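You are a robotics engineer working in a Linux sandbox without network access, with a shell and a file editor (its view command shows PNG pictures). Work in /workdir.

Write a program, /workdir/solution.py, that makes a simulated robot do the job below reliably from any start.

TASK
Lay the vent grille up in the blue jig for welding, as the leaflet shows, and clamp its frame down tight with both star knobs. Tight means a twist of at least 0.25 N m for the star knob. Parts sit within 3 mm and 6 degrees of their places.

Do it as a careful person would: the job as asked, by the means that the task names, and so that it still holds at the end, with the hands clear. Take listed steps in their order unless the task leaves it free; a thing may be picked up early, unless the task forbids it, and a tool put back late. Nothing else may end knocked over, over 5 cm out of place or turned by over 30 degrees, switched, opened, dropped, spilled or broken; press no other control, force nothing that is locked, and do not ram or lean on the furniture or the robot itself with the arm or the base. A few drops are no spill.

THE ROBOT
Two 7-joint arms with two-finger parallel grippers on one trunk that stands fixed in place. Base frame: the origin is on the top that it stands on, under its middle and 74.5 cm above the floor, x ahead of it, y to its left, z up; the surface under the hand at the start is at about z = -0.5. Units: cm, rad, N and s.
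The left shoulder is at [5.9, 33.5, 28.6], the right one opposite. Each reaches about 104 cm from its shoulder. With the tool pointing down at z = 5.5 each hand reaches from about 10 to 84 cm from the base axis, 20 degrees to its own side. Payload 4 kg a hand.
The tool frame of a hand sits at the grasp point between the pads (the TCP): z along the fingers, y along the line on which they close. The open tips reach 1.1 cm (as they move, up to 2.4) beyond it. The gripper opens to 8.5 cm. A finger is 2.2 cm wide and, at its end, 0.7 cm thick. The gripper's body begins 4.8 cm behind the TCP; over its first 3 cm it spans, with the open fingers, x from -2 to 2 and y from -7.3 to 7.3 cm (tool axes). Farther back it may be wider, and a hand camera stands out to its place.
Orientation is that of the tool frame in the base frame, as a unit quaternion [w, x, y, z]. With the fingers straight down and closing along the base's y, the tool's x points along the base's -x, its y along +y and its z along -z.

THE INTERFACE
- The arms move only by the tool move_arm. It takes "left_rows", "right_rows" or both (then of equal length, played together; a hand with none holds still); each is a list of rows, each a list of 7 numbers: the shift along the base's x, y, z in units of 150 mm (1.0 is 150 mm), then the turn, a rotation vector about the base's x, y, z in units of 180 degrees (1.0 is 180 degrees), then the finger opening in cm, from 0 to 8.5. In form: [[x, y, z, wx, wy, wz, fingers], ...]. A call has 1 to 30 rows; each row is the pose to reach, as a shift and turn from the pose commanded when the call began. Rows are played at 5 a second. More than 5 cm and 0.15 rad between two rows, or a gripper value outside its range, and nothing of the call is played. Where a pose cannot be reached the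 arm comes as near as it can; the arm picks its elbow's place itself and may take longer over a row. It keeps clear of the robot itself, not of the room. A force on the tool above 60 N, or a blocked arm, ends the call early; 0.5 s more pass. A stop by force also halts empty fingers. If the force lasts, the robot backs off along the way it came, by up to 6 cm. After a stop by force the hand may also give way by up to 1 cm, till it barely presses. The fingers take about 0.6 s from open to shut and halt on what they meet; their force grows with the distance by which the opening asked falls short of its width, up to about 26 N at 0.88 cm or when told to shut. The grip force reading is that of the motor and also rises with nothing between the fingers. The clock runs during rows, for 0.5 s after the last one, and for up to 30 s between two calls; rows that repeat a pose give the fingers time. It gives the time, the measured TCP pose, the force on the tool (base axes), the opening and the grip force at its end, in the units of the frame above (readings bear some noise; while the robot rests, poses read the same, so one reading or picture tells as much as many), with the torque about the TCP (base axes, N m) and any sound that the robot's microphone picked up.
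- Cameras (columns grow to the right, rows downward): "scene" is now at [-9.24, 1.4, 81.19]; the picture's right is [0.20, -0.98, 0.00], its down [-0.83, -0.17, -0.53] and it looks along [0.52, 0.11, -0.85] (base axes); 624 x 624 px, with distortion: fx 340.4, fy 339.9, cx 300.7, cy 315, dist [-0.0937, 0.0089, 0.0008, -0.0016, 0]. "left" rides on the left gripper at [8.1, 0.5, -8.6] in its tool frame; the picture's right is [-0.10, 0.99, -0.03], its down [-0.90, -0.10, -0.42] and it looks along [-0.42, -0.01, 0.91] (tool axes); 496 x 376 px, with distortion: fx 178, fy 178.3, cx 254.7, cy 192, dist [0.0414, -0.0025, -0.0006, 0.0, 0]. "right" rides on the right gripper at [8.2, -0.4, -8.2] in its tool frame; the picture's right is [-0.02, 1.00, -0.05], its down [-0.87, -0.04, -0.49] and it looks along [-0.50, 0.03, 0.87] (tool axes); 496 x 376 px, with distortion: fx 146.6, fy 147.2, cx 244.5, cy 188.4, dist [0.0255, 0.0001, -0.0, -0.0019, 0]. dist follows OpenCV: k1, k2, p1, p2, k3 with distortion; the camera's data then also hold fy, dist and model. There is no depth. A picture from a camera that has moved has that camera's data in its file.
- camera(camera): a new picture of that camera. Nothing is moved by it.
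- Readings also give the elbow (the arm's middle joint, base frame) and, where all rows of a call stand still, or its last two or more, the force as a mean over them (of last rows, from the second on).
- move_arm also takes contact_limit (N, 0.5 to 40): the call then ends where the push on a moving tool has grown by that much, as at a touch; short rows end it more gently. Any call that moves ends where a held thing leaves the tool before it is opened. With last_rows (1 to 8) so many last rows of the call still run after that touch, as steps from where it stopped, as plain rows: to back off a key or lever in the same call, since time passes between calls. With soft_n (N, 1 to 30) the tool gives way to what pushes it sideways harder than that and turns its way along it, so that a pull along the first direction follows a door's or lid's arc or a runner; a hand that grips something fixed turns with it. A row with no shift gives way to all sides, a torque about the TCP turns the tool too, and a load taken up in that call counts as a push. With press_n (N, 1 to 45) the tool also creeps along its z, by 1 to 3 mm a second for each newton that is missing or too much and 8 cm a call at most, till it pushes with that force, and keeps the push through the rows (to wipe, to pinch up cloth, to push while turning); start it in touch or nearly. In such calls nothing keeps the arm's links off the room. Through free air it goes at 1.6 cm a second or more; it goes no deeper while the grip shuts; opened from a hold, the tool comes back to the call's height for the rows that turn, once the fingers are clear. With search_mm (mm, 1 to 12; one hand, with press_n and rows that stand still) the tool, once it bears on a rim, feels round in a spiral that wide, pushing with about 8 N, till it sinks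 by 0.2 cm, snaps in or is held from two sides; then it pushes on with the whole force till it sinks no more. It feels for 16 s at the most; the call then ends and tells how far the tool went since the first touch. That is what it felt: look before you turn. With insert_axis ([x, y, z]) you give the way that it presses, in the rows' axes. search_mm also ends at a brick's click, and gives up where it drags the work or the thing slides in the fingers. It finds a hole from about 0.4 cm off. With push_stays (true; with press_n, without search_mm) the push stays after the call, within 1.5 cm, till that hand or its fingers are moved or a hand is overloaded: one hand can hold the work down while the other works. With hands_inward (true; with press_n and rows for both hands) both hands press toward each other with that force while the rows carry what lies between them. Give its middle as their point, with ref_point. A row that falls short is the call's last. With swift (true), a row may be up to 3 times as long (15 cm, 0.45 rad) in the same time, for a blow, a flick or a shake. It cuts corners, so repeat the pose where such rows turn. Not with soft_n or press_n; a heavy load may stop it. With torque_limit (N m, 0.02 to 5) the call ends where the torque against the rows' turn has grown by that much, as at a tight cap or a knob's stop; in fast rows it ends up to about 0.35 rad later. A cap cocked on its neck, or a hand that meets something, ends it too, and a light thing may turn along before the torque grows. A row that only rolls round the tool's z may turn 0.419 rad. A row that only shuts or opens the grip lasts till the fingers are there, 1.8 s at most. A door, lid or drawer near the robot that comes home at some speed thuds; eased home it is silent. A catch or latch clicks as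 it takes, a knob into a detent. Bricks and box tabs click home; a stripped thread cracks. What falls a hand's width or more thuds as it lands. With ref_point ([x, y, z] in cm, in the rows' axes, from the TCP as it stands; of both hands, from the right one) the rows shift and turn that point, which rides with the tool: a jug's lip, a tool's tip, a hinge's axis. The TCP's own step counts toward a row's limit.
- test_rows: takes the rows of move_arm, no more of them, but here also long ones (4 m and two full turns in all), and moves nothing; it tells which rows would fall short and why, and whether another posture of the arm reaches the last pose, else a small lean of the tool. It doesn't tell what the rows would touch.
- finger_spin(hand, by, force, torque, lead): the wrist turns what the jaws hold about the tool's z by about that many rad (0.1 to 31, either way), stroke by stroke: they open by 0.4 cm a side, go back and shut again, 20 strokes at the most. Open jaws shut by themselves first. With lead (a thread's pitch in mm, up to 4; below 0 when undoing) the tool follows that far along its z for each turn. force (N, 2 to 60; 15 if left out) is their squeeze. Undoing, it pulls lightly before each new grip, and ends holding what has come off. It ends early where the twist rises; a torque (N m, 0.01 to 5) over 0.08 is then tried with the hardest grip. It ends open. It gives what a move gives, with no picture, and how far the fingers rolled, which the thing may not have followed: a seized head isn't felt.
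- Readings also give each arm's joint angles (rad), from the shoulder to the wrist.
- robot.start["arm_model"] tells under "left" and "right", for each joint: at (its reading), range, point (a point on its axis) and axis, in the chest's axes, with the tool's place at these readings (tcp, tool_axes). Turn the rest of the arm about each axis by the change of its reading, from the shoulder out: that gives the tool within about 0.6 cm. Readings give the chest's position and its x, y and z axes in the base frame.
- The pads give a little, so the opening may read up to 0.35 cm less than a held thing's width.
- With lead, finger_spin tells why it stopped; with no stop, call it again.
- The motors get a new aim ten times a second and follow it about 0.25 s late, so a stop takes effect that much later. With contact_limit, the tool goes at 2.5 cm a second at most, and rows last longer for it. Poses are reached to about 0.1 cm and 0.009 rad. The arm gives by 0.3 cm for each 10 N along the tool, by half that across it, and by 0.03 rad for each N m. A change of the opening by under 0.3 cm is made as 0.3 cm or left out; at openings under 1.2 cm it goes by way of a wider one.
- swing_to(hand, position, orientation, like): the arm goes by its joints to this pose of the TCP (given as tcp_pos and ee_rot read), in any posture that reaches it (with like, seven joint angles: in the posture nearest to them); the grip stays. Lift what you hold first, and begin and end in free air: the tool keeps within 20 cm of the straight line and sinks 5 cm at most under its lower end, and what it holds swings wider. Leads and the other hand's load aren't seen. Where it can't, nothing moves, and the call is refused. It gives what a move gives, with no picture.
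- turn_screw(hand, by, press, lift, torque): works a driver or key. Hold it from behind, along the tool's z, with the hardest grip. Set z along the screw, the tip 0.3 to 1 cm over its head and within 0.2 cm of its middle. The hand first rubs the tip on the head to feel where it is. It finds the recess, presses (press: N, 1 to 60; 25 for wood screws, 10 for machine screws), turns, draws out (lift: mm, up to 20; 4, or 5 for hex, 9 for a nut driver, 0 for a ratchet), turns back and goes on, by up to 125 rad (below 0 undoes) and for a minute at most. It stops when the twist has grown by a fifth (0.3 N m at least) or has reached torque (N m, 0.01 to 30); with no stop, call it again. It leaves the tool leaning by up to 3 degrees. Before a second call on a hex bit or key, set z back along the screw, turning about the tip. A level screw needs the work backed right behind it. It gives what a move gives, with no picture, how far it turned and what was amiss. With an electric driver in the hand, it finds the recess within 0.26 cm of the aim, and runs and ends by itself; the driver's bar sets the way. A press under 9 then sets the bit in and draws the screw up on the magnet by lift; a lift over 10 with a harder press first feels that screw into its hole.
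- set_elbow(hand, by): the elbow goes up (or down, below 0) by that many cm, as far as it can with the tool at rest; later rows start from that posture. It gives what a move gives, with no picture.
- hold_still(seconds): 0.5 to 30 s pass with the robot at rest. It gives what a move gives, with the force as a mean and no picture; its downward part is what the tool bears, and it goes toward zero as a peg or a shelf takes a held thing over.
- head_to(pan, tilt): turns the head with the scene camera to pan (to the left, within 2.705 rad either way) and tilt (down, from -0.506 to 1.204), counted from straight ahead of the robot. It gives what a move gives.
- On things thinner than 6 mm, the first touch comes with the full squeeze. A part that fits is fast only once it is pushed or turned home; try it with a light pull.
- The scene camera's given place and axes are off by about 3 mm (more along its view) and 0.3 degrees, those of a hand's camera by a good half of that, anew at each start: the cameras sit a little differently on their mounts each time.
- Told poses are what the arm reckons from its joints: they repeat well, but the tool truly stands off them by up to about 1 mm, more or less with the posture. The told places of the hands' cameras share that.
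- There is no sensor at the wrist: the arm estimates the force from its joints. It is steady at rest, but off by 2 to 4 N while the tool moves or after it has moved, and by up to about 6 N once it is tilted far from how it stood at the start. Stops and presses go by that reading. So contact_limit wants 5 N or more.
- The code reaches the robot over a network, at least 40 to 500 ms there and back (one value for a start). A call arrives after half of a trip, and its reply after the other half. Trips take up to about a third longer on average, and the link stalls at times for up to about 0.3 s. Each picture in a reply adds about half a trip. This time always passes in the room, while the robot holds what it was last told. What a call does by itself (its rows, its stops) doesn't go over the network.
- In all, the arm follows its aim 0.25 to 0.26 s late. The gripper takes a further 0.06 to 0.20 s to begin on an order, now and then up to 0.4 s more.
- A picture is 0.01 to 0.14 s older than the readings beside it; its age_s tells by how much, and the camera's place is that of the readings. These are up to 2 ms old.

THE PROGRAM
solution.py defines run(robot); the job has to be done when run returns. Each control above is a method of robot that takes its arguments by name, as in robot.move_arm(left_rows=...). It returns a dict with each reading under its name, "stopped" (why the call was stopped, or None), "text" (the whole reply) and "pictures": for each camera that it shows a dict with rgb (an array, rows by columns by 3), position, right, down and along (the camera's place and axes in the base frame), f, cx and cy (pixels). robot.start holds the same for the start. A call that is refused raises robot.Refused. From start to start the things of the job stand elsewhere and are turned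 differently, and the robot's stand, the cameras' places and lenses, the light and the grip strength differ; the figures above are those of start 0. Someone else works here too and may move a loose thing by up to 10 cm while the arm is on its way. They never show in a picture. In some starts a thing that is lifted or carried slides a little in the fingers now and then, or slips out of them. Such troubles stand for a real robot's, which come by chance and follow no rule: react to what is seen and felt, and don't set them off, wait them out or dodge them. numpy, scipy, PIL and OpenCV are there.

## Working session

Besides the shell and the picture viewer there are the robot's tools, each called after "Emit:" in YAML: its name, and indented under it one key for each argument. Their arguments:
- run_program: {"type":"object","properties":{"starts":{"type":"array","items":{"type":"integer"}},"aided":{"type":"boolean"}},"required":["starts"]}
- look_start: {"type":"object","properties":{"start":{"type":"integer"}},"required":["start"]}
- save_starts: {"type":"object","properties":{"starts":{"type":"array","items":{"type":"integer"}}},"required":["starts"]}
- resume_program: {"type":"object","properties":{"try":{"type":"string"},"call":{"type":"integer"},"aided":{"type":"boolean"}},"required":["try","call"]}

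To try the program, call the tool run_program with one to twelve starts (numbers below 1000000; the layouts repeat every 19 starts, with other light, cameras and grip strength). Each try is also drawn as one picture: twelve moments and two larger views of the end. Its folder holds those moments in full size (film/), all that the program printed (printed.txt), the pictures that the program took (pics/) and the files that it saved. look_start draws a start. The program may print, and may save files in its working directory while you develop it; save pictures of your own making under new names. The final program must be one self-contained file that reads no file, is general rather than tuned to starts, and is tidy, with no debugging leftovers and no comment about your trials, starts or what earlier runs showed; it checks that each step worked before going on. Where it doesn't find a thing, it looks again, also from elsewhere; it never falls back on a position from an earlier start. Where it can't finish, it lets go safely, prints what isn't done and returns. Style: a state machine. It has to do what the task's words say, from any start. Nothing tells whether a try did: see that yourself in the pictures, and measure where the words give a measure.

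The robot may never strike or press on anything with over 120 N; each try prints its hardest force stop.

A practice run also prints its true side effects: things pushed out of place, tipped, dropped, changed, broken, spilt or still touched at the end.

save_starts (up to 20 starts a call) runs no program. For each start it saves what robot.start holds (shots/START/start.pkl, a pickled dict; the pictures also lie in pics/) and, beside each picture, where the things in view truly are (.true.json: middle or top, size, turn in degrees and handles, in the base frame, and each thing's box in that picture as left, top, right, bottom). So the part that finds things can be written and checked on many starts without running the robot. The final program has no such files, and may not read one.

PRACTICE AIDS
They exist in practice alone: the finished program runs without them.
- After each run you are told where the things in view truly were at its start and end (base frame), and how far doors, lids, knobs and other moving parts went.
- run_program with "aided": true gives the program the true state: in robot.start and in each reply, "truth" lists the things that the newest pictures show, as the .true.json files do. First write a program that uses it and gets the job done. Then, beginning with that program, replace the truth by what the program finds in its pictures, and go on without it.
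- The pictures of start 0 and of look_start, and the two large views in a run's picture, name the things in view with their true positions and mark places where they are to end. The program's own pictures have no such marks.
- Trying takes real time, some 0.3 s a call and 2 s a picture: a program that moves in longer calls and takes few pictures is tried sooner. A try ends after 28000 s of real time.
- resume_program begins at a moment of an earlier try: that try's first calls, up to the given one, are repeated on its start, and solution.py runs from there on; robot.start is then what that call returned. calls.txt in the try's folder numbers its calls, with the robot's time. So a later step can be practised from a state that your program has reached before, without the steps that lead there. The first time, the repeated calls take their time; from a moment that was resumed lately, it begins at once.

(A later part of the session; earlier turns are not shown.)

```bash
cd /workdir && cat src/35_* tmp/dbg.py tmp/probe.py tmp/ed.py tmp/v.py
```

```text
# ---------------------------------------------------------------- seeing

# Each hue as a mix of red, green and blue that is 0 on grey.
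HUES = {'red': (1, -1.4, 0.4), 'gold': (-0.5, 1.5, -1), 'wood': (1, 0, -1), 'blue': (-1, 0, 1)}
BALL = unit(np.array([p for p in itertools.product((-1, 0, 1), repeat=3) if any(p)], float))


def ramp(value, low, high):
    return np.clip((value - low) / (high - low), 0, 1)


def grid(frame, x, y, step):
    """Points of a frame's xy plane; rows run along its x."""
    u, v = np.meshgrid(np.arange(x[0], x[1] + step / 2, step), np.arange(y[0], y[1] + step / 2, step))
    return apply(frame, np.dstack([u, v, 0 * u]))


def sample(image, pixels):
    count = pixels.size // 2
    sheet = np.zeros((count // 128 + 1, 128, 2), np.float32)
    sheet.reshape(-1, 2)[:count] = pixels.reshape(-1, 2)
    values = cv2.remap(image, sheet, None, cv2.INTER_LINEAR, borderMode=cv2.BORDER_REPLICATE)
    return values.reshape(sheet.size // 2, -1)[:count].reshape(pixels.shape[:-1] + image.shape[2:])


class View:
    """One picture, with the place of its camera and the pixels that the robot itself hides."""

    def __init__(self, picture, mount=np.eye(4), white=(1, 1, 1)):
        u, _, vt = np.linalg.svd(np.transpose([picture['right'], picture['down'], picture['along']]))
        self.told = pose(picture['position']) @ axes(*(u @ vt).T)
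        self.T = self.told @ mount
        self.focal = np.float32([picture['f'], picture.get('fy', picture['f'])])
        self.centre = np.float32([picture['cx'], picture['cy']])
        self.dist = np.float32(picture.get('dist', np.zeros(5)))
        self.rgb = np.float32(picture['rgb'] / np.array(white))
        self.clear = np.pad(np.ones(np.array(self.rgb.shape[:2]) - 4, np.float32), 2)
        self.fields = {}

    def pixels(self, local):
        x, y = np.moveaxis(local[..., :2] / np.maximum(local[..., 2:], 1e-3), -1, 0)
        k1, k2, p1, p2, k3 = self.dist
        r = np.minimum(x * x + y * y, 1.4 * norm(self.centre / self.focal) ** 2)
        g = 1 + r * (k1 + r * (k2 + r * k3)) + np.clip(2 * (p1 * y + p2 * x), -0.1, 0.1)
        return (np.stack([x * g + p2 * r, y * g + p1 * r], -1) * self.focal + self.centre).clip(-5000, 5000)

    def project(self, points):
        return self.pixels(apply(inv(self.T), points))

    def faces(self, points, radius=0.0):
        """Which balls round the points reach into the picture."""
        local = apply(inv(self.T), points)
        return np.all(np.abs(local[..., :2]) - radius < local[..., 2:] * self.centre / self.focal, -1)

    def cover(self, corners, mask=None):
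        """Blanks the pixels of a convex body."""
        local = apply(inv(self.T), corners)
        pixels = self.pixels(local[local[:, 2] > 0.2 * norm(local)])
        if len(pixels) > 2:
            cv2.fillConvexPoly(self.clear if mask is None else mask, cv2.convexHull(np.int32(pixels.round())), 0)

    def hue(self, colour, rgb=None):
        rgb = cv2.GaussianBlur(self.rgb, (0, 0), 0.7) if rgb is None else rgb
        return rgb @ np.float32(HUES[colour]) / (rgb.mean(-1) + 8)

    def likeness(self, colour):
        """How much each pixel has the colour, from 0 to 1."""
        red, gold, warm = self.hue('red'), self.hue('gold'), self.hue('wood')
        if colour == 'red':
            return ramp(red, 0.17, 0.35)
        if colour in ('gold', 'wood'):
            return (ramp(gold, 0.1, 0.28) if colour == 'gold' else ramp(warm, 0.15, 0.3)) * ramp(red - gold, 0.25, 0.1)
        grey = ramp(np.maximum(np.abs(warm), np.abs(red)), 0.32, 0.16)
        if colour == 'steel':
            return grey
        light = cv2.GaussianBlur(self.rgb.max(2), (0, 0), 0.7)
        around = cv2.GaussianBlur(light * self.clear, (0, 0), 25) / (cv2.GaussianBlur(self.clear, (0, 0), 25) + 1e-3)
        return grey * ramp(light / (around + 1), 1.05, 0.7)

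    def field(self, colour, blur):
        """The colour's likeness, its edges as vectors at twice their angle, and whether the pixel is clear."""
        if colour not in self.fields:
            soft = cv2.GaussianBlur(self.rgb, (0, 0), 0.7)
            level = cv2.GaussianBlur(soft.mean(2), (0, 0), 5)[..., None] + 15
            dy, dx = np.gradient(soft, axis=(0, 1)) / level
            edges = cv2.GaussianBlur(np.dstack([(dx * dx - dy * dy).sum(2), 2 * (dx * dy).sum(2)]), (0, 0), 0.6)
            edges /= norm(edges)[..., None] + 0.07 ** 2 + 0.2 * cv2.dilate(norm(edges), np.ones((5, 5)))[..., None]
            like = self.likeness(colour)
            self.fields[colour] = np.dstack([like, edges * (cv2.dilate(like, np.ones((3, 3))) * self.clear)[..., None]])
        return np.dstack([cv2.GaussianBlur(self.fields[colour], (0, 0), blur), self.clear])

    def read(self, image, points):
        """An image's values at points of the room, and whether those are in sight."""
        pixels = self.project(points)
        return sample(image, pixels), sample(self.clear, pixels) > 0.99

    def outline(self, shape, T, creases, hiders):
        """Which of the shape's edge points show when it lies at T in the camera's frame."""
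        eye, pixels = inv(T)[:3, 3], self.pixels(apply(T, shape.points))
        toward = unit(eye - shape.points)
        first, second = (shape.face1 * toward).sum(1), (shape.face2 * toward).sum(1)
        shown = first * second < 0
        if creases:
            shown |= (np.minimum(first, second) > 0) & ((shape.face1 * shape.face2).sum(1) < 0.8)
        k = np.flatnonzero(shown & (sample(self.clear, pixels) > 0.99))
        beside = shape.points[k] + 0.03 * (shape.face1[k] + shape.face2[k])
        hidden = np.zeros(len(k), bool)
        for solid in shape.solids:
            hidden |= solid.hides(eye, beside, -0.01)
        for solid in hiders:
            hidden |= solid.hides(self.T[:3, 3], apply(self.T @ T, beside), -0.1)
        return k[~hidden]

    def edges(self, shape, colour, placing, x, span, hiders):
        """The edge points that show; across each, its pixel's change with x and how much of an edge each offset has."""
        T = placing(x, self)
        k = self.outline(shape, T, colour not in HUES, hiders)
        offsets = np.arange(-span - 3, span + 3.1, 0.5)
        if not len(k):
            return k, np.zeros((0, len(x))), np.zeros((0, len(offsets) - 12))
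        points = shape.points[k]
        pixels = self.pixels(apply(T, points))
        along = unit(self.pixels(apply(T, points + 0.01 * shape.tangents[k])) - pixels)
        across = along[:, ::-1] * (-1, 1)
        outward = self.pixels(apply(T, points + 0.01 * (shape.face1[k] + shape.face2[k]))) - pixels
        across *= np.where((outward * across).sum(1) < 0, -1, 1)[:, None]
        slopes = [((self.pixels(apply(placing(x + 0.01 * step, self), points)) - pixels) * across).sum(1) / 0.01
                  for step in np.eye(len(x))]
        line = pixels[:, None] + across[:, None] * offsets[:, None]
        rgb = np.mean([sample(self.rgb, line + step * along[:, None]) for step in (-1.5, -0.5, 0.5, 1.5)], 0)
        if colour in HUES:
            rise = -2 * ndimage.gaussian_filter1d(self.hue(colour, rgb), 2, 1, order=1)
            rise *= np.where((colour == 'blue') & (points[:, 2] > 0.01), -1, 1)[:, None]
            strength = np.maximum(rise, 0) / 0.05
        else:
            level = ndimage.gaussian_filter1d(rgb.mean(-1), 12, 1) + 15
            strength = 2 * norm(ndimage.gaussian_filter1d(rgb, 1.5, 1, order=1)) / level / 0.07
        strength *= ndimage.minimum_filter1d(sample(self.clear, line), 5, 1)
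        return k, np.transpose(slopes), (strength ** 1.5 / (1 + strength ** 1.5))[:, 6:-6]


def likeliest(slopes, evidence, x, share):
    """The step from x, of about share in each number, that puts the edge points on most evidence."""
    rows, middle = np.arange(len(slopes)), evidence.shape[1] // 2

    def ranked(steps, table):
        columns = np.clip(np.rint(2 * steps @ slopes.T).astype(int) + middle, 0, 2 * middle)
        return steps[np.argsort(0.3 * ((x + steps) ** 2).sum(1) - table[rows, columns].sum(1))]

    table = np.pad(evidence[:, 1:-1], ((0, 0), (1, 1)))
    wide = np.maximum(table, ndimage.gaussian_filter1d(ndimage.maximum_filter1d(table, 1 + middle // 8, 1), 1 + middle / 16, 1))
    tries = np.random.default_rng(0).normal(size=(4000, len(x))) * np.linspace(0, 1.5, 4000)[:, None] ** 0.3 * share
    ways = np.linalg.eigh(slopes.T @ slopes)[1].T[::-1]
    scan = np.sinh(np.linspace(-2.5, 2.5, 61))[:, None] / 6
    ends = []
    for step in [tries[0], *ranked(tries, wide)[:7]]:
        for reach, which in ((2.5, wide), (1.0, wide), (2.5, table), (0.4, table)):
            for way in ways:
                step = ranked(step + scan * way * reach * share, which)[0]
        ends.append(step)
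    return ranked(np.array(ends), table)[0]


def match(shape, colour, views, placing, count, hiders=()):
    """Fits count numbers, each of about 1 at most, so that the shape, put by placing(numbers, view) into
    each camera's frame, lies on the pictures' edges. Also gives the edge points that show, and how well
    each has found an edge."""
    x, span = np.zeros(count), 0
    for share in (0, 1.0, 0.4, 0, 0):
        found = [view.edges(shape, colour, placing, x, span if share else 4, hiders) for view in views]
        shown, slopes, evidence = (np.concatenate(part) for part in zip(*found))
        if len(slopes) < 12:
            return x, np.zeros(1, int), np.zeros(1)
        if not span:
            span = int(np.clip(2.5 * np.percentile(norm(slopes), 90), 4, 50))
        elif share:
            x = x + likeliest(slopes, evidence, x, share)
        else:
            peak = 3 + (evidence[:, 3:-3] * np.exp(-(np.arange(-5, 6) / 9) ** 2)
                        * (evidence == ndimage.maximum_filter1d(evidence, 3, 1))[:, 3:-3]).argmax(1)
            before, height, after = (evidence[np.arange(len(peak)), peak + i] for i in (-1, 0, 1))
            offset = (peak - 8 + (before - after) / np.minimum(before - 2 * height + after, -1e-6) / 2) / 2
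            trust, step = ramp(height, 0.15, 0.5) * (height >= np.maximum(before, after)), np.zeros(count)
            for _ in range(6):
                weight = trust / (1 + ((offset - slopes @ step) / 0.9) ** 2) ** 2
                normal = slopes.T * weight @ slopes + np.eye(count)
                step = np.linalg.solve(normal, slopes.T @ (weight * offset) - x)
            x = x + step
    return x, shown, trust * (np.abs(offset - slopes @ step) < 1.2)


# ---- development only
import pickle, time, sys, traceback
np.set_printoptions(precision=2, suppress=True, linewidth=200)
LOG = []; LF = open('log.txt', 'w'); TRUTH = [[]]; T0 = time.time()
def log(*a): print(*a, file=LF, flush=True)
_look, _cal, _fit, _spin, _play, _swing = Station.look, Station.calibrate, fit, Arm.spin, Arm.play, Arm.swing
def look(self, arm=None):
    cam = self.robot.camera
    box_ = {}
    class P:
        def camera(s, camera): box_['r'] = cam(camera=camera); return box_['r']
    real, self.robot = self.robot, P()
    try: v = _look(self, arm)
    finally: self.robot = real
    name = arm.side if arm else 'scene'
    v.truth = box_['r'].get('truth'); v.n = len(LOG); LOG.append(1); TRUTH[0] = v.truth or []
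    p = dict(box_['r']['pictures'][name]); p['rgb'] = cv2.imencode('.png', p['rgb'])[1]
    st = JOB[0].stock
    pickle.dump(dict(p=p, cam=name, mount=self.mount[name], white=self.white[name], clear=cv2.imencode('.png', np.uint8(v.clear))[1], truth=v.truth,
                     jig=self.jig, scale=self.scale, tool=arm.T if arm else None, parts=st and [(q.kind.name, q.T, q.seat, q is JOB[0].part) for q in st.parts + [st.rack] if q]), open('v%03d.pkl' % v.n, 'wb'))
    return v
Station.look = look
def calibrate(self, arm):
    r = _cal(self, arm); log('  CAL', arm.side, r.round(3).tolist(), self.mount[arm.side][:3, 3]); return r
Station.calibrate = calibrate
TN = dict(zip(['long tube','short tube','long bar','short bar','ring','clamp','knob'], ['long frame tube', 'short frame tube', 'long notched bar', 'short notched bar', 'gilt ring', 'clamp bar', 'star knob']))
def terr(K, T, views):
    ts = [t for v in views for t in v.truth or () if t['name'] == TN.get(K.name)]
    if not ts: return ''
    t = min(ts, key=lambda t: norm(T[:3, 3] - t['centre']))
    return 'err %s tilt %.0f/%.0f' % ((T[:3, 3] - t['centre']) @ pose(yaw=yaw_of(T))[:3, :3], K.tilt(T) / DEG, t['tilt'])
def fit(kind, T, views, spread, hiders=(), frame=None):
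    r = _fit(kind, T, views, spread, hiders, frame)
    F = (pose(yaw=yaw_of(T)) if frame is None else frame)[:3, :3]
    who = sys._getframe(1).f_code.co_name
    log('  fit', sys._getframe(2).f_code.co_name if who == 'confirm' else who, kind.name, 'v%d' % views[0].n, T[:3, 3].round(1), 'd', (r[0] - T)[:3, 3] @ F, (turn_between(T, r[0]) @ F / DEG).round(1), 'sup %.2f' % r[1],
        '%.2f' % sys._getframe(1).f_locals.get('score', 0), terr(kind, r[0], views))
    return r
def spin(self, *a, **k):
    r = _spin(self, *a, **k); R = self.reply
    log('  spin', self.T[:3, 3], self.q, self.force, R[self.side + '_torque'], [l for l in R['text'].split('\n') if not l.startswith(('left_', 'right_', 'chest', 'head', 'clock'))]); return r
Arm.spin = spin
def play(self, poses, *a, **k):
    r = _play(self, poses, *a, **k)
    who = sys._getframe(2).f_code.co_name
    if r or who == 'take' or (who == 'insert' and k.get('contact_limit') == 9): log('  play', who, (self.T - poses[-1])[:3, 3], 'F', self.force.round(0), 'M', np.array(self.reply[self.side + '_torque']), 'op %.2f' % self.opening, (r or '')[:60])
    return r
Arm.play = play
JOB = []
def wrap(name):
    f = getattr(Job, name)
    def g(self):
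        JOB[:] = [self]; extra = ''
        if name == 'pick':
            T = self.part.T @ self.grasp.tool
            extra = '%s %s w%.2f op%.2f rough%d at %s z%s' % (self.part.kind.name, self.arm.side, self.grasp.width, self.opening, self.grasp.rough, apply(self.grasp.tool, (0, 0, tip_reach(self.grasp.width))), T[2, :3])
        log(name.upper(), 't%.0f r%.0f c%.0f' % (max(a.reply['clock'] for a in self.station.arms), time.time() - T0, time.process_time()), extra)
        try: return f(self)
        except Exception as e: log('  TROUBLE', e if isinstance(e, Trouble) else traceback.format_exc()); raise
    g.__name__ = name; setattr(Job, name, g)
for n in 'measure survey search choose inspect approach pick carry aim insert release screw hand_over put_down recover finish review'.split():
    if hasattr(Job, n): wrap(n)
_screw = Job.screw
def screw(self):
    r = _screw(self); a = self.arm; a.grip(0); T = a.aim; o = []
    for k in (0, .04, .08, .12):
        a.play([T @ pose(yaw=k)] * 3); o.append((round(float(turn_between(T, a.T)[2]), 3), a.reply[a.side + '_torque'][2]))
        if abs(o[-1][1] - o[0][1]) > .45: break
    log('  probe', o); a.grip(4.4)
    return r
Job.screw = screw
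def sub(p,*pairs):
    import glob
    p=glob.glob('/workdir/src/'+p+'*')[0] if p[0].isdigit() else '/workdir/'+p
    s=open(p).read()
    for a,b in zip(pairs[::2],pairs[1::2]):
        if isinstance(a,tuple):
            i=s.index(a[0]); j=s.index(a[1],i) if a[1] else len(s); s=s[:i]+b+s[j:]; continue
        assert s.count(a)==1,(p,a,s.count(a)); s=s.replace(a,b)
    open(p,'w').write(s)
from off import *
# usage: v.py run n1,n2 [cols] [k] [crop]
ims=[]; k=float(sys.argv[4]) if len(sys.argv)>4 else 1; crop=int(sys.argv[5]) if len(sys.argv)>5 else 0
for n in eval(sys.argv[2]+','):
    run,n=(sys.argv[1],n) if isinstance(n,int) else (sys.argv[1]+'_start%d'%n[0],n[1])
    v=lv(run,n); S=v.d['scale']; KS={x.name:x for x in kit(S)+[rack_kind(S)]}; P=v.d['parts'] or []
    im=overlay(v,[(KS[a].shape,T,True) for a,T,seat,cur in P if cur or not crop],k)
    cur=[T for a,T,seat,c in P if c]
    if crop and cur:
        im=np.pad(im,((crop,crop),(crop,crop),(0,0))); c=np.int32(v.project(cur[0][:3,3]).clip(0,v.rgb.shape[1::-1])*k)+crop; im=im[c[1]-crop:c[1]+crop,c[0]-crop:c[0]+crop].copy()
    cv2.putText(im,str(n),(3,14),0,.5,(255,255,0)); ims.append(im)
sheet(ims,int(sys.argv[3]) if len(sys.argv)>3 else 3)
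```

```bash
cd /workdir && grep -h "probe" runs/011_start*/log.txt runs/010_start*/log.txt; for s in 8 12; do echo == $s; grep -n "TROUBLE" runs/011_start$s/log.txt | cut -c1-160 | head -20; done
```

```text
  probe [(-0.003, -0.05), (-0.028, 0.43)]
  probe [(-0.002, -0.14), (-0.031, 0.49)]
  probe [(-0.001, -0.02), (-0.024, 0.44)]
  probe [(0.004, 0.05), (-0.036, 0.42), (-0.07, 0.68)]
  probe [(-0.0, -0.28), (-0.03, -0.18), (-0.073, -0.13), (-0.111, -0.05)]
  probe [(0.0, -0.15), (-0.024, 0.31)]
  probe [(-0.003, -0.31), (-0.027, 0.44)]
  probe [(0.0, -0.32), (-0.023, 0.1), (-0.062, 0.3)]
  probe [(-0.003, -0.21), (-0.028, 0.29)]
== 8
228:  TROUBLE the short bar does not go into its seat
3177:  TROUBLE the short tube is no longer between the fingers
3239:  TROUBLE the fingers shut to 0.0 cm, which is not the short tube
== 12
198:  TROUBLE the short bar does not go into its seat
352:  TROUBLE the fingers shut to 0.0 cm, which is not the short tube
645:  TROUBLE no hand can get a look at that place
672:  TROUBLE no hand can get a look at that place
842:  TROUBLE the fingers met something on their way down
1165:  TROUBLE no hand can get a look at that place
1276:  TROUBLE the fingers met something on their way down
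1343:  TROUBLE the fingers shut to 0.0 cm, which is not the short tube
1383:  TROUBLE the short tube is no longer between the fingers
1641:  TROUBLE no hand can get a look at that place
1668:  TROUBLE no hand can get a look at that place
1921:  TROUBLE no hand can get a look at that place
1944:  TROUBLE no hand can get a look at that place
```

```bash
cd /workdir && grep -l "0.073, -0.13" runs/01*/log.txt; f=$(grep -l "0.073, -0.13" runs/01*/log.txt); grep -n -E "spin|probe|SCREW|PICK.*knob|play insert" $f | tail -32 | cut -c1-420
```

```text
runs/011_start16/log.txt
355:  play insert [0.01 0.03 0.11] F [ 1. -1.  2.] M [ 0.1  -0.05 -0.09] op 0.53 
371:  play insert [-0.01  0.01  0.12] F [-0.  0.  5.] M [-0.19  0.29 -0.02] op 0.53 
387:  play insert [ 0.05 -0.    0.68] F [-2.  2.  2.] M [-0.28 -0.27 -0.07] op 5.63 stopped in row 16 (left hand): the force on the tool changed
388:  play insert [-0.06 -0.    0.69] F [-2. -1.  1.] M [ 0.15 -0.27 -0.07] op 5.63 stopped in row 7 (left hand): the force on the tool changed 
389:  play insert [-0.01 -0.01  0.68] F [-2.  0.  1.] M [-0.11 -0.38 -0.11] op 5.63 stopped in row 7 (left hand): the force on the tool changed 
390:  play insert [-0.01  0.03  0.07] F [-1. -2.  3.] M [ 0.2  -0.15 -0.14] op 5.63 
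406:  play insert [0.05 0.03 0.09] F [ 3. -1.  4.] M [-0.05  0.33 -0.04] op 5.77 
452:  play insert [ 0.01 -0.02  0.08] F [-3.  0.  4.] M [ 0.02 -0.62 -0.01] op 5.68 
487:  play insert [ 0.02 -0.02  0.07] F [-1.  2. -2.] M [-0.39 -0.15 -0.21] op 5.77 
503:  play insert [ 0.01 -0.05  0.09] F [-1.  0.  2.] M [-0.04 -0.17 -0.11] op 5.71 
519:  play insert [-0.    0.02  0.16] F [0. 1. 2.] M [-0.1   0.14  0.04] op 2.44 
535:  play insert [0.13 0.03 0.14] F [1. 3. 3.] M [ 0.06 -0.15  0.01] op 2.44 
544:PICK t1206 r1134 c134 knob right w3.67 op5.67 rough0 at [ 0.    0.   -0.12] z[ 0.  0. -1.]
554:  play insert [-0.01  0.   -0.03] F [ 1. -1.  0.] M [ 0.1   0.13 -0.24] op 3.67 
555:SCREW t1227 r1156 c134 
556:  spin [32.53  8.45  7.8 ] [ 1.05  0.7   0.07  1.64 -0.04  0.82 -0.47] [ 1.  -0.6  2.6] [0.01, 0.12, -0.12] ['fingers rolled: 6.999', 'strokes: 4']
557:  spin [32.54  8.43  7.77] [ 1.16  0.71  0.25  1.64 -0.21  0.83 -1.04] [ 1.6 -1.4  0. ] [0.34, 0.23, -0.23] ['fingers rolled: 6.999', 'strokes: 4']
558:  spin [32.45  8.46  7.71] [ 1.25  0.72  0.38  1.65 -0.31  0.84 -1.68] [ 0.7 -1.   0.9] [0.0, 0.02, -0.21] ['fingers rolled: 6.999', 'strokes: 4']
559:  spin [32.52  8.47  7.62] [ 1.35  0.76  0.56  1.65 -0.47  0.89 -2.27] [ 2.4 -0.1  1.6] [0.01, 0.22, -0.22] ['fingers rolled: 6.999', 'strokes: 4']
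560:  spin [32.47  8.41  7.51] [ 1.44  0.81  0.73  1.66 -0.61  0.95 -2.87] [ 1.8 -0.3  1.4] [0.05, 0.41, -0.25] ['fingers rolled: 6.999', 'strokes: 3']
561:  spin [32.45  8.46  7.51] [ 1.02  0.71  0.    1.63  0.03  0.83 -0.73] [ 2.1 -0.3 -0.3] [0.17, 0.3, -0.24] ['fingers rolled: 4.433', 'strokes: 4', 'stopped: the twist at the wrist rose to the torque asked for']
562:  probe [(-0.0, -0.28), (-0.03, -0.18), (-0.073, -0.13), (-0.111, -0.05)]
653:PICK t1707 r1564 c163 knob right w3.67 op5.67 rough0 at [ 0.    0.   -0.12] z[ 0.  0. -1.]
660:  play insert [0.04 0.03 0.09] F [ 1. -0.  3.] M [ 0.03  0.17 -0.13] op 3.67 
661:SCREW t1729 r1585 c164 
662:  spin [ 38.69 -24.62   7.45] [ 0.4   0.47  0.2   2.19 -0.19  0.5  -0.58] [ 1.6 -1.8  1.3] [0.25, 0.3, -0.23] ['fingers rolled: 6.999', 'strokes: 4']
663:  spin [ 38.7  -24.61   7.37] [ 0.54  0.48  0.4   2.2  -0.39  0.51 -1.09] [ 0.4 -0.5  0.4] [0.02, 0.1, -0.31] ['fingers rolled: 6.999', 'strokes: 4']
664:  spin [ 38.7  -24.63   7.23] [ 0.73  0.54  0.66  2.2  -0.62  0.59 -1.57] [ 0.7 -1.7  0.1] [0.35, 0.26, -0.3] ['fingers rolled: 6.999', 'strokes: 4']
665:  spin [ 38.68 -24.65   7.09] [ 0.85  0.59  0.86  2.22 -0.78  0.66 -2.11] [ 2.6 -1.4  0.8] [0.17, 0.49, -0.24] ['fingers rolled: 6.999', 'strokes: 4']
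666:  spin [ 38.74 -24.66   6.99] [ 0.96  0.67  1.02  2.22 -0.9   0.75 -2.71] [ 1.2 -1.6  1.7] [0.3, 0.29, -0.22] ['fingers rolled: 6.999', 'strokes: 3']
667:  spin [ 38.71 -24.55   6.96] [ 0.65  0.52  0.55  2.21 -0.54  0.54 -1.37] [ 1.9 -0.4  1.3] [0.2, 0.2, -0.2] ['fingers rolled: 1.222', 'strokes: 3', 'stopped: the twist at the wrist rose to the torque asked for']
668:  probe [(0.0, -0.15), (-0.024, 0.31)]
```

```bash
cd /workdir && sed -n 170,232p runs/011_start8/log.txt | cut -c1-200
```

```text
  fit discover short bar v60 [ 25.7 -29.3   2.7] d [ 0.9  -0.2   0.23] [-1.5  1.  -0.2] sup 0.27 0.25 err [ 1.18 -5.05  1.37] tilt 45/0
  fit discover short bar v60 [ 26.7 -28.7   1.8] d [-0.03 -0.45  0.26] [-1.  -0.7  0.6] sup 0.26 0.25 err [-2.76 -5.61  0.44] tilt 41/0
  fit discover short bar v60 [ 23.3 -33.7   2.4] d [-0.29  0.02 -0.28] [-1.8 -1.1 -0.3] sup 0.87 0.52 err [0.06 0.08 0.49] tilt 10/0
  fit discover short bar v60 [ 23.5 -33.6   2.9] d [-0.08  0.02 -0.06] [-1.8  0.4 -0.1] sup 0.73 0.51 err [ 0.1  -0.02  1.2 ] tilt 11/0
  fit discover short bar v60 [ 24.7 -33.8   3.9] d [-0.01 -0.   -0.17] [-2.1 -0.4 -0.5] sup 0.42 0.44 err [-1.05 -0.19  2.16] tilt 19/0
  fit discover short bar v60 [ 22.7 -36.8   3.5] d [-0.16  0.   -0.11] [-5.6  0.9 -0.3] sup 0.64 0.42 err [-0.03 -0.24  1.75] tilt 15/0
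  fit discover short bar v60 [ 22.8 -36.8   3.6] d [-0.05  0.03 -0.2 ] [-5.6  0.9 -0.2] sup 0.64 0.41 err [-0.04 -0.24  1.76] tilt 15/0
  fit discover short bar v60 [ 22.2 -36.5   3.6] d [-0.44  0.03  0.01] [ 2.3  0.2 -0.9] sup 0.53 0.38 err [ 0.19 -0.46  2.04] tilt 27/0
  fit discover short bar v60 [ 21.3 -39.3   4.4] d [-0.44 -0.02 -0.03] [ 2.4  0.9 -0.1] sup 0.46 0.33 err [ 0.44 -1.06  2.78] tilt 148/0
  fit discover short bar v60 [ 22.2 -41.2   2.2] d [-0.45  0.26 -0.46] [27.9 -0.2 -0.2] sup 0.80 0.30 err [-0.09 -0.42  0.15] tilt 25/0
  fit discover short bar v60 [ 19.2 -38.2   6.1] d [ 0.32  0.08 -0.06] [-1.8 -0.2  0.1] sup 0.34 0.30 err [ 3.81 -0.73  4.48] tilt 36/0
  fit discover short bar v60 [ 29.5 -28.    0.2] d [-0.22 -0.44  0.25] [2.7 0.  0. ] sup 0.39 0.29 err [-4.72 -7.19 -1.12] tilt 143/0
  fit discover short bar v60 [ 25.1 -31.1  -0.2] d [-0.06  0.27 -0.1 ] [-5.3 -0.3  0.1] sup 0.18 0.27 err [-0.77 -2.6  -1.9 ] tilt 84/0
  fit discover short bar v60 [ 24.8 -31.6   0.8] d [-0.1   0.39  0.03] [-1.4 -0.8  0.6] sup 0.37 0.27 err [-0.68 -1.9  -0.76] tilt 6/0
  fit discover short bar v60 [ 18.3 -48.8   1. ] d [-0.09  0.34 -0.47] [-1.6  0.1 -0.1] sup 0.53 0.27 err [-2.24 -8.48 -1.07] tilt 39/0
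  fit discover short bar v60 [ 25.3 -27.2   0.3] d [0.1  0.41 0.23] [-2.8 -0.7 -0.5] sup 0.39 0.27 err [ 0.27  7.14 -1.05] tilt 143/0
  fit discover short bar v60 [ 25.7 -31.9   1.2] d [-0.27  0.29 -0.06] [-2.3 -0.1 -1.4] sup 0.28 0.27 err [-1.78 -1.94 -0.48] tilt 7/0
  fit discover short bar v60 [ 22.9 -31.1   0.9] d [0.08 0.35 0.08] [-6.6 -0.1  0.1] sup 0.31 0.27 err [ 1.47 -1.93 -0.64] tilt 177/0
  fit discover short bar v60 [ 26.2 -27.4   0.4] d [ 0.44 -0.37  0.25] [1.8 0.2 0.7] sup 0.38 0.27 err [-0.75 -7.05 -0.93] tilt 38/0
  fit discover short bar v60 [ 23.1 -31.2   1.6] d [ 0.02 -0.3  -0.03] [3.7 0.2 1.6] sup 0.25 0.26 err [-1.19  1.95 -0.02] tilt 171/0
CHOOSE t704 r585 c59 
INSPECT t704 r585 c59 
  fit inspect short bar v63 [ 21.9 -40.5   1.6] d [-0.06  0.02  0.  ] [ 0.  0. -0.] sup 1.04 0.00 err [-0.12 -0.03  0.  ] tilt 0/0
APPROACH t725 r597 c60 
  fit approach short bar v64 [ 21.9 -40.5   1.6] d [-0.02 -0.02  0.  ] [ 0.  0. -0.] sup 1.02 0.00 err [-0.14 -0.04  0.  ] tilt 0/0
  fit approach short bar v63 [ 21.9 -40.5   1.6] d [-0.   -0.01  0.  ] [ 0.  0. -0.] sup 1.03 0.00 err [-0.12 -0.03  0.  ] tilt 0/0
PICK t735 r603 c60 short bar right w0.49 op2.49 rough0 at [ 1.3  0.  -0.3] z[-0.17  0.   -0.98]
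  fit pick short bar v65 [ 21.9 -40.5   1.6] d [-0.01 -0.01  0.  ] [0.  0.  0.1] sup 0.97 0.00 err [-0.13 -0.05  0.  ] tilt 0/0
  play take [-0.04 -0.01 -0.02] F [ 0. -0.  2.] M [-0.16  0.25  0.16] op 0.48 
CARRY t749 r612 c60 
AIM t749 r612 c60 
  fit has_slid short bar v66 [32.7 -6.7  7.2] d [ 0.13  0.05 -0.04] [0.  0.4 0.2] sup 0.99 0.00 err [-0.01 -0.06  0.  ] tilt 1/0
INSERT t754 r619 c61 
  play insert [-0.05  0.01  0.1 ] F [-1. -0.  2.] M [-0.13  0.22  0.08] op 0.48 
RELEASE t762 r625 c61 
  fit release short bar v68 [32.7 -6.7  1.4] d [ 0.07 -0.03  0.  ] [ 0.   0.  -0.2] sup 1.03 0.00 err [-0.07 -0.07  0.01] tilt 0/0
CHOOSE t768 r630 c61 
INSPECT t768 r630 c61 
  fit inspect short bar v69 [ 23.6 -33.8   2.1] d [ 0.05 -0.11  0.  ] [0.  0.  0.2] sup 0.47 0.00 err [-0.02 -0.2   0.46] tilt 10/0
APPROACH t781 r637 c61 
  fit approach short bar v70 [ 23.6 -33.9   2.1] d [-0.12  0.16  0.  ] [-0.   0.   0.2] sup 0.75 0.00 err [-0.14 -0.04  0.46] tilt 10/0
  fit approach short bar v69 [ 23.6 -33.9   2.1] d [0.04 0.12 0.  ] [ 0.  -0.   0.5] sup 0.52 0.00 err [ 0.02 -0.08  0.46] tilt 10/0
PICK t793 r645 c62 short bar right w0.49 op2.49 rough0 at [-0.1   0.   -0.54] z[-0.19  0.18 -0.97]
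  fit pick short bar v71 [ 23.7 -33.8   2.1] d [-0.17 -0.07  0.  ] [-0.  -0.  -0.6] sup 1.01 0.00 err [-0.15 -0.15  0.46] tilt 10/0
  play take [ 0.01  0.   -0.03] F [-1.  1.  0.] M [-0.03 -0.11 -0.04] op 0.48 
CARRY t807 r655 c62 
AIM t807 r655 c62 
  fit has_slid short bar v72 [33.9 -0.6  7.2] d [0.1  0.06 0.09] [ 0.2 -0.9  0.1] sup 0.96 0.00 err [ 0.07 -0.02  0.32] tilt 1/1
INSERT t810 r660 c62 
  play insert [0.01 0.02 0.53] F [0. 0. 3.] M [-0.14  0.25  0.11] op 0.48 stopped in row 17 (right hand): the force on the tool change
  play insert [-0.    0.03  0.53] F [-1.  0.  2.] M [0.01 0.08 0.06] op 0.48 stopped in row 7 (right hand): the force on the tool changed
  play insert [ 0.09 -0.03  0.51] F [1. 1. 0.] M [-0.23 -0.3   0.  ] op 0.48 stopped in row 7 (right hand): the force on the tool changed
  play insert [-0.11  0.04  0.5 ] F [-0.  1.  4.] M [-0.27  0.3   0.06] op 0.48 stopped in row 7 (right hand): the force on the tool changed
  play insert [ 0.22 -0.05  0.48] F [ 3. -1.  0.] M [ 0.1  -0.14 -0.1 ] op 0.48 stopped in row 7 (right hand): the force on the tool changed
  play insert [-0.25  0.03  0.46] F [-2. -0.  2.] M [-0.02 -0.15  0.11] op 0.48 stopped in row 6 (right hand): the force on the tool changed
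  play insert [ 0.4  -0.03  0.47] F [-1. -0.  1.] M [-0.18 -0.14 -0.2 ] op 0.48 stopped in row 6 (right hand): the force on the tool changed
  play insert [-0.36  0.09  0.48] F [-1.  1.  0.] M [-0.19 -0.11  0.27] op 0.48 stopped in row 6 (right hand): the force on the tool changed
  play insert [ 0.5  -0.05  0.46] F [-0.  0.  1.] M [-0.21 -0.13  0.06] op 0.48 stopped in row 6 (right hand): the force on the tool changed
  TROUBLE the short bar does not go into its seat
RECOVER t859 r713 c62 
PUT_DOWN t861 r715 c62 
  play put_down [0.06 0.04 0.86] F [-1.  0.  2.] M [-0.13  0.01  0.12] op 0.48 stopped in row 16 (right hand): the force on the tool change
SEARCH t878 r729 c62 
```

```bash
cd /workdir && sed -n 535,556p runs/011_start16/log.txt | cut -c1-200; echo; sed -n 172,200p runs/011_start12/log.txt | cut -c1-170; echo; grep -v "fit discover" runs/011_start8/log.txt | sed -n 85,112p | cut -c1-170
```

```text
  play insert [0.13 0.03 0.14] F [1. 3. 3.] M [ 0.06 -0.15  0.01] op 2.44 
RELEASE t1185 r1119 c133 
  fit release clamp v134 [ 38.6 -24.7   3. ] d [-0.04 -0.06  0.  ] [ 0.   0.  -0.1] sup 0.69 0.00 err [ 0.   -0.07  0.09] tilt 0/0
CHOOSE t1190 r1123 c133 
INSPECT t1190 r1123 c133 
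  fit inspect knob v135 [54.2 -8.   0.7] d [ 0.06 -0.02  0.  ] [0.  0.  2.1] sup 0.98 0.00 err [ 0.06 -0.02  0.1 ] tilt 0/0
APPROACH t1203 r1132 c133 
  fit approach knob v136 [54.3 -8.   0.7] d [-0.08 -0.05  0.  ] [ 0.   0.  -1.2] sup 0.85 0.00 err [-0.02 -0.07  0.1 ] tilt 0/0
  fit approach knob v135 [54.3 -8.   0.7] d [-0.05 -0.03  0.  ] [ 0.   0.  -0.4] sup 0.91 0.00 err [ 0.01 -0.04  0.1 ] tilt 0/0
PICK t1206 r1134 c134 knob right w3.67 op5.67 rough0 at [ 0.    0.   -0.12] z[ 0.  0. -1.]
  fit pick knob v137 [54.2 -8.   0.7] d [-0.04 -0.02  0.  ] [ 0.  0. -1.] sup 0.71 0.00 err [-0.03 -0.07  0.1 ] tilt 0/0
  play take [ 0.   -0.01 -0.02] F [ 2. -0.  2.] M [ 0.    0.36 -0.27] op 3.67 
CARRY t1216 r1143 c134 
AIM t1216 r1143 c134 
  fit has_slid knob v138 [32.5  8.3  7. ] d [-0.24  0.01  0.4 ] [-0.1  1.2  0. ] sup 0.88 0.00 err [-0.15 -0.26 -0.3 ] tilt 1/0
CARRY t1220 r1148 c134 
AIM t1220 r1148 c134 
  fit has_slid knob v140 [32.5  8.4  7. ] d [-0.21  0.03  0.15] [-0.1 -1.5  0. ] sup 0.92 0.00 err [-0.2  -0.43 -0.47] tilt 2/1
INSERT t1222 r1151 c134 
  play insert [-0.01  0.   -0.03] F [ 1. -1.  0.] M [ 0.1   0.13 -0.24] op 3.67 
SCREW t1227 r1156 c134 
  spin [32.53  8.45  7.8 ] [ 1.05  0.7   0.07  1.64 -0.04  0.82 -0.47] [ 1.  -0.6  2.6] [0.01, 0.12, -0.12] ['fingers rolled: 6.999', 'strokes: 4']

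  fit discover short bar v59 [37.7 -8.9  1.1] d [-0.1  -0.12  0.04] [-5.4 -0.3 -0.6] sup 0.56 0.35 err [-12.72   8.05  -0.21] tilt 3/0
  fit discover short bar v59 [37.7 -9.1  0.8] d [-0.44 -0.11  0.06] [-2.8 -0.1 -0. ] sup 0.53 0.35 err [-12.8    8.2   -0.43] tilt 8/0
  fit discover short bar v59 [37.4 -9.5  1.2] d [-0.27 -0.09 -0.13] [ 0.8  0.  -0.7] sup 0.41 0.35 err [-12.26   8.07  -0.19] tilt 176/0
CHOOSE t568 r498 c57 
INSPECT t568 r498 c58 
  fit inspect short bar v62 [ 24.  -15.3   2.3] d [ 0.21 -0.17  0.  ] [ 0.  -0.  -0.9] sup 0.71 0.00 err [ 0.28 -0.16  0.98] tilt 23/0
APPROACH t591 r512 c58 
  fit approach short bar v63 [ 24.  -15.    2.3] d [-0.27  0.21  0.  ] [-0.  -0.   0.8] sup 0.72 0.00 err [0.   0.06 0.98] tilt 23/0
  fit approach short bar v62 [ 24.  -15.    2.3] d [0.03 0.02 0.  ] [-0. -0. -0.] sup 0.70 0.00 err [ 0.3  -0.14  0.98] tilt 23/0
PICK t600 r518 c58 short bar left w0.50 op2.50 rough0 at [ 0.  -0.  -0.8] z[ 0.07  0.39 -0.92]
  fit pick short bar v64 [ 24.  -15.    2.3] d [-0.08 -0.3   0.  ] [-0.   0.   0.4] sup 0.75 0.00 err [ 0.22 -0.44  0.98] tilt 23/0
  play take [0.02 0.01 0.02] F [ 2. -0.  1.] M [-0.16  0.27 -0.2 ] op 0.59 
CARRY t610 r526 c59 
AIM t610 r526 c59 
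  fit has_slid short bar v65 [33.1  8.2  7.1] d [-0.03  0.03 -0.07] [-0.  -2.2  0.2] sup 0.40 0.00 err [0.16 0.02 1.45] tilt 2/13
INSERT t613 r532 c59 
  play insert [0.05 0.01 3.02] F [ 2.  1. -2.] M [-0.18  0.31 -0.03] op 0.53 stopped in row 1 (left hand): the force on the tool changed 
  play insert [ 0.01 -0.04  5.25] F [ 1.  1. -1.] M [-0.31  0.18  0.08] op 0.53 stopped in row 5 (left hand): the force on the tool changed 
  play insert [-0.02 -0.02  5.29] F [ 1. -0. -1.] M [-0.16  0.25 -0.02] op 0.53 stopped in row 5 (left hand): the force on the tool changed 
  play insert [0.07 0.01 5.26] F [2. 0. 0.] M [-0.25  0.25  0.12] op 0.48 stopped in row 5 (left hand): the force on the tool changed 
  play insert [-0.04  0.02  5.27] F [ 1.  0. -1.] M [-0.1   0.07  0.13] op 0.48 stopped in row 5 (left hand): the force on the tool changed 
  play insert [0.07 0.01 5.25] F [ 1.  0. -1.] M [-0.1   0.18  0.14] op 0.48 stopped in row 5 (left hand): the force on the tool changed 
  play insert [-0.04  0.02  5.3 ] F [ 2.  0. -1.] M [-0.18  0.2   0.13] op 0.48 stopped in row 5 (left hand): the force on the tool changed 
  play insert [ 0.01 -0.05  5.22] F [ 1.  2. -1.] M [-0.35  0.18  0.07] op 0.48 stopped in row 6 (left hand): the force on the tool changed 
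  play insert [-0.05  0.03  5.27] F [3. 1. 1.] M [-0.12  0.51  0.02] op 0.48 stopped in row 5 (left hand): the force on the tool changed 
  play insert [ 0.06 -0.01  5.19] F [ 1.  1. -0.] M [-0.18  0.11  0.04] op 0.48 stopped in row 6 (left hand): the force on the tool changed 
  TROUBLE the short bar does not go into its seat
RECOVER t643 r570 c59 
PUT_DOWN t643 r570 c59 

INSERT t566 r474 c46 
  play insert [-0.02 -0.03  0.13] F [-1.  0.  4.] M [-0.33  0.    0.  ] op 0.48 
RELEASE t575 r481 c46 
  fit release long bar v51 [35.7 -7.3  1.4] d [-0.08 -0.01  0.  ] [ 0.   0.  -0.2] sup 0.96 0.00 err [0.09 0.   0.01] tilt 0/0
CHOOSE t581 r486 c46 
INSPECT t581 r486 c46 
  fit inspect long bar v52 [ 20.2 -47.3   1.6] d [ 0.08 -0.02  0.  ] [ 0.   0.  -0.1] sup 0.96 0.00 err [-0.    0.04  0.  ] tilt 0/0
APPROACH t593 r493 c47 
  fit approach long bar v53 [ 20.3 -47.4   1.6] d [ 0.02 -0.01  0.  ] [ 0.   0.  -0.1] sup 0.96 0.00 err [0.02 0.03 0.  ] tilt 0/0
  fit approach long bar v52 [ 20.3 -47.4   1.6] d [ 0.01 -0.    0.  ] [ 0.  0. -0.] sup 0.96 0.00 err [0.01 0.03 0.  ] tilt 0/0
PICK t602 r499 c47 long bar right w0.49 op2.49 rough0 at [-0.1   0.   -0.54] z[-0.17  0.   -0.98]
  fit pick long bar v54 [ 20.3 -47.4   1.6] d [-0.08 -0.01  0.  ] [ 0.   0.  -0.1] sup 0.93 0.00 err [-0.07  0.03  0.  ] tilt 0/0
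  play take [ 0.01 -0.02  0.04] F [0. 1. 2.] M [-0.3  -0.14  0.13] op 0.48 
CARRY t616 r509 c47 
AIM t616 r510 c47 
  fit has_slid long bar v55 [29.6 -6.1  7.5] d [-0.08  0.02  0.05] [ 0.2 -0.   0.3] sup 0.75 0.00 err [ 0.02  0.   -0.01] tilt 0/0
INSERT t623 r519 c47 
  play insert [ 0.04 -0.04  0.14] F [-1. -1.  4.] M [0.02 0.05 0.11] op 0.48 
RELEASE t631 r527 c47 
  fit release long bar v57 [29.6 -6.1  1.4] d [-0.03 -0.05  0.  ] [ 0.   0.  -0.2] sup 0.96 0.00 err [ 0.08 -0.02  0.01] tilt 0/0
CHOOSE t638 r532 c47 
INSPECT t638 r532 c47 
  fit inspect short bar v58 [ 23.6 -33.7   1.6] d [0.15 0.56 0.  ] [ 0.   0.  -0.3] sup 0.61 0.00 err [0.24 0.58 0.  ] tilt 0/0
APPROACH t659 r545 c48 
  fit approach short bar v59 [ 23.3 -34.2   1.6] d [-0.04 -0.62  0.  ] [0.  0.  0.3] sup 1.04 0.00 err [ 0.2  -0.03  0.  ] tilt 0/0
SEARCH t666 r549 c48 
CHOOSE t704 r585 c59 
INSPECT t704 r585 c59 
```

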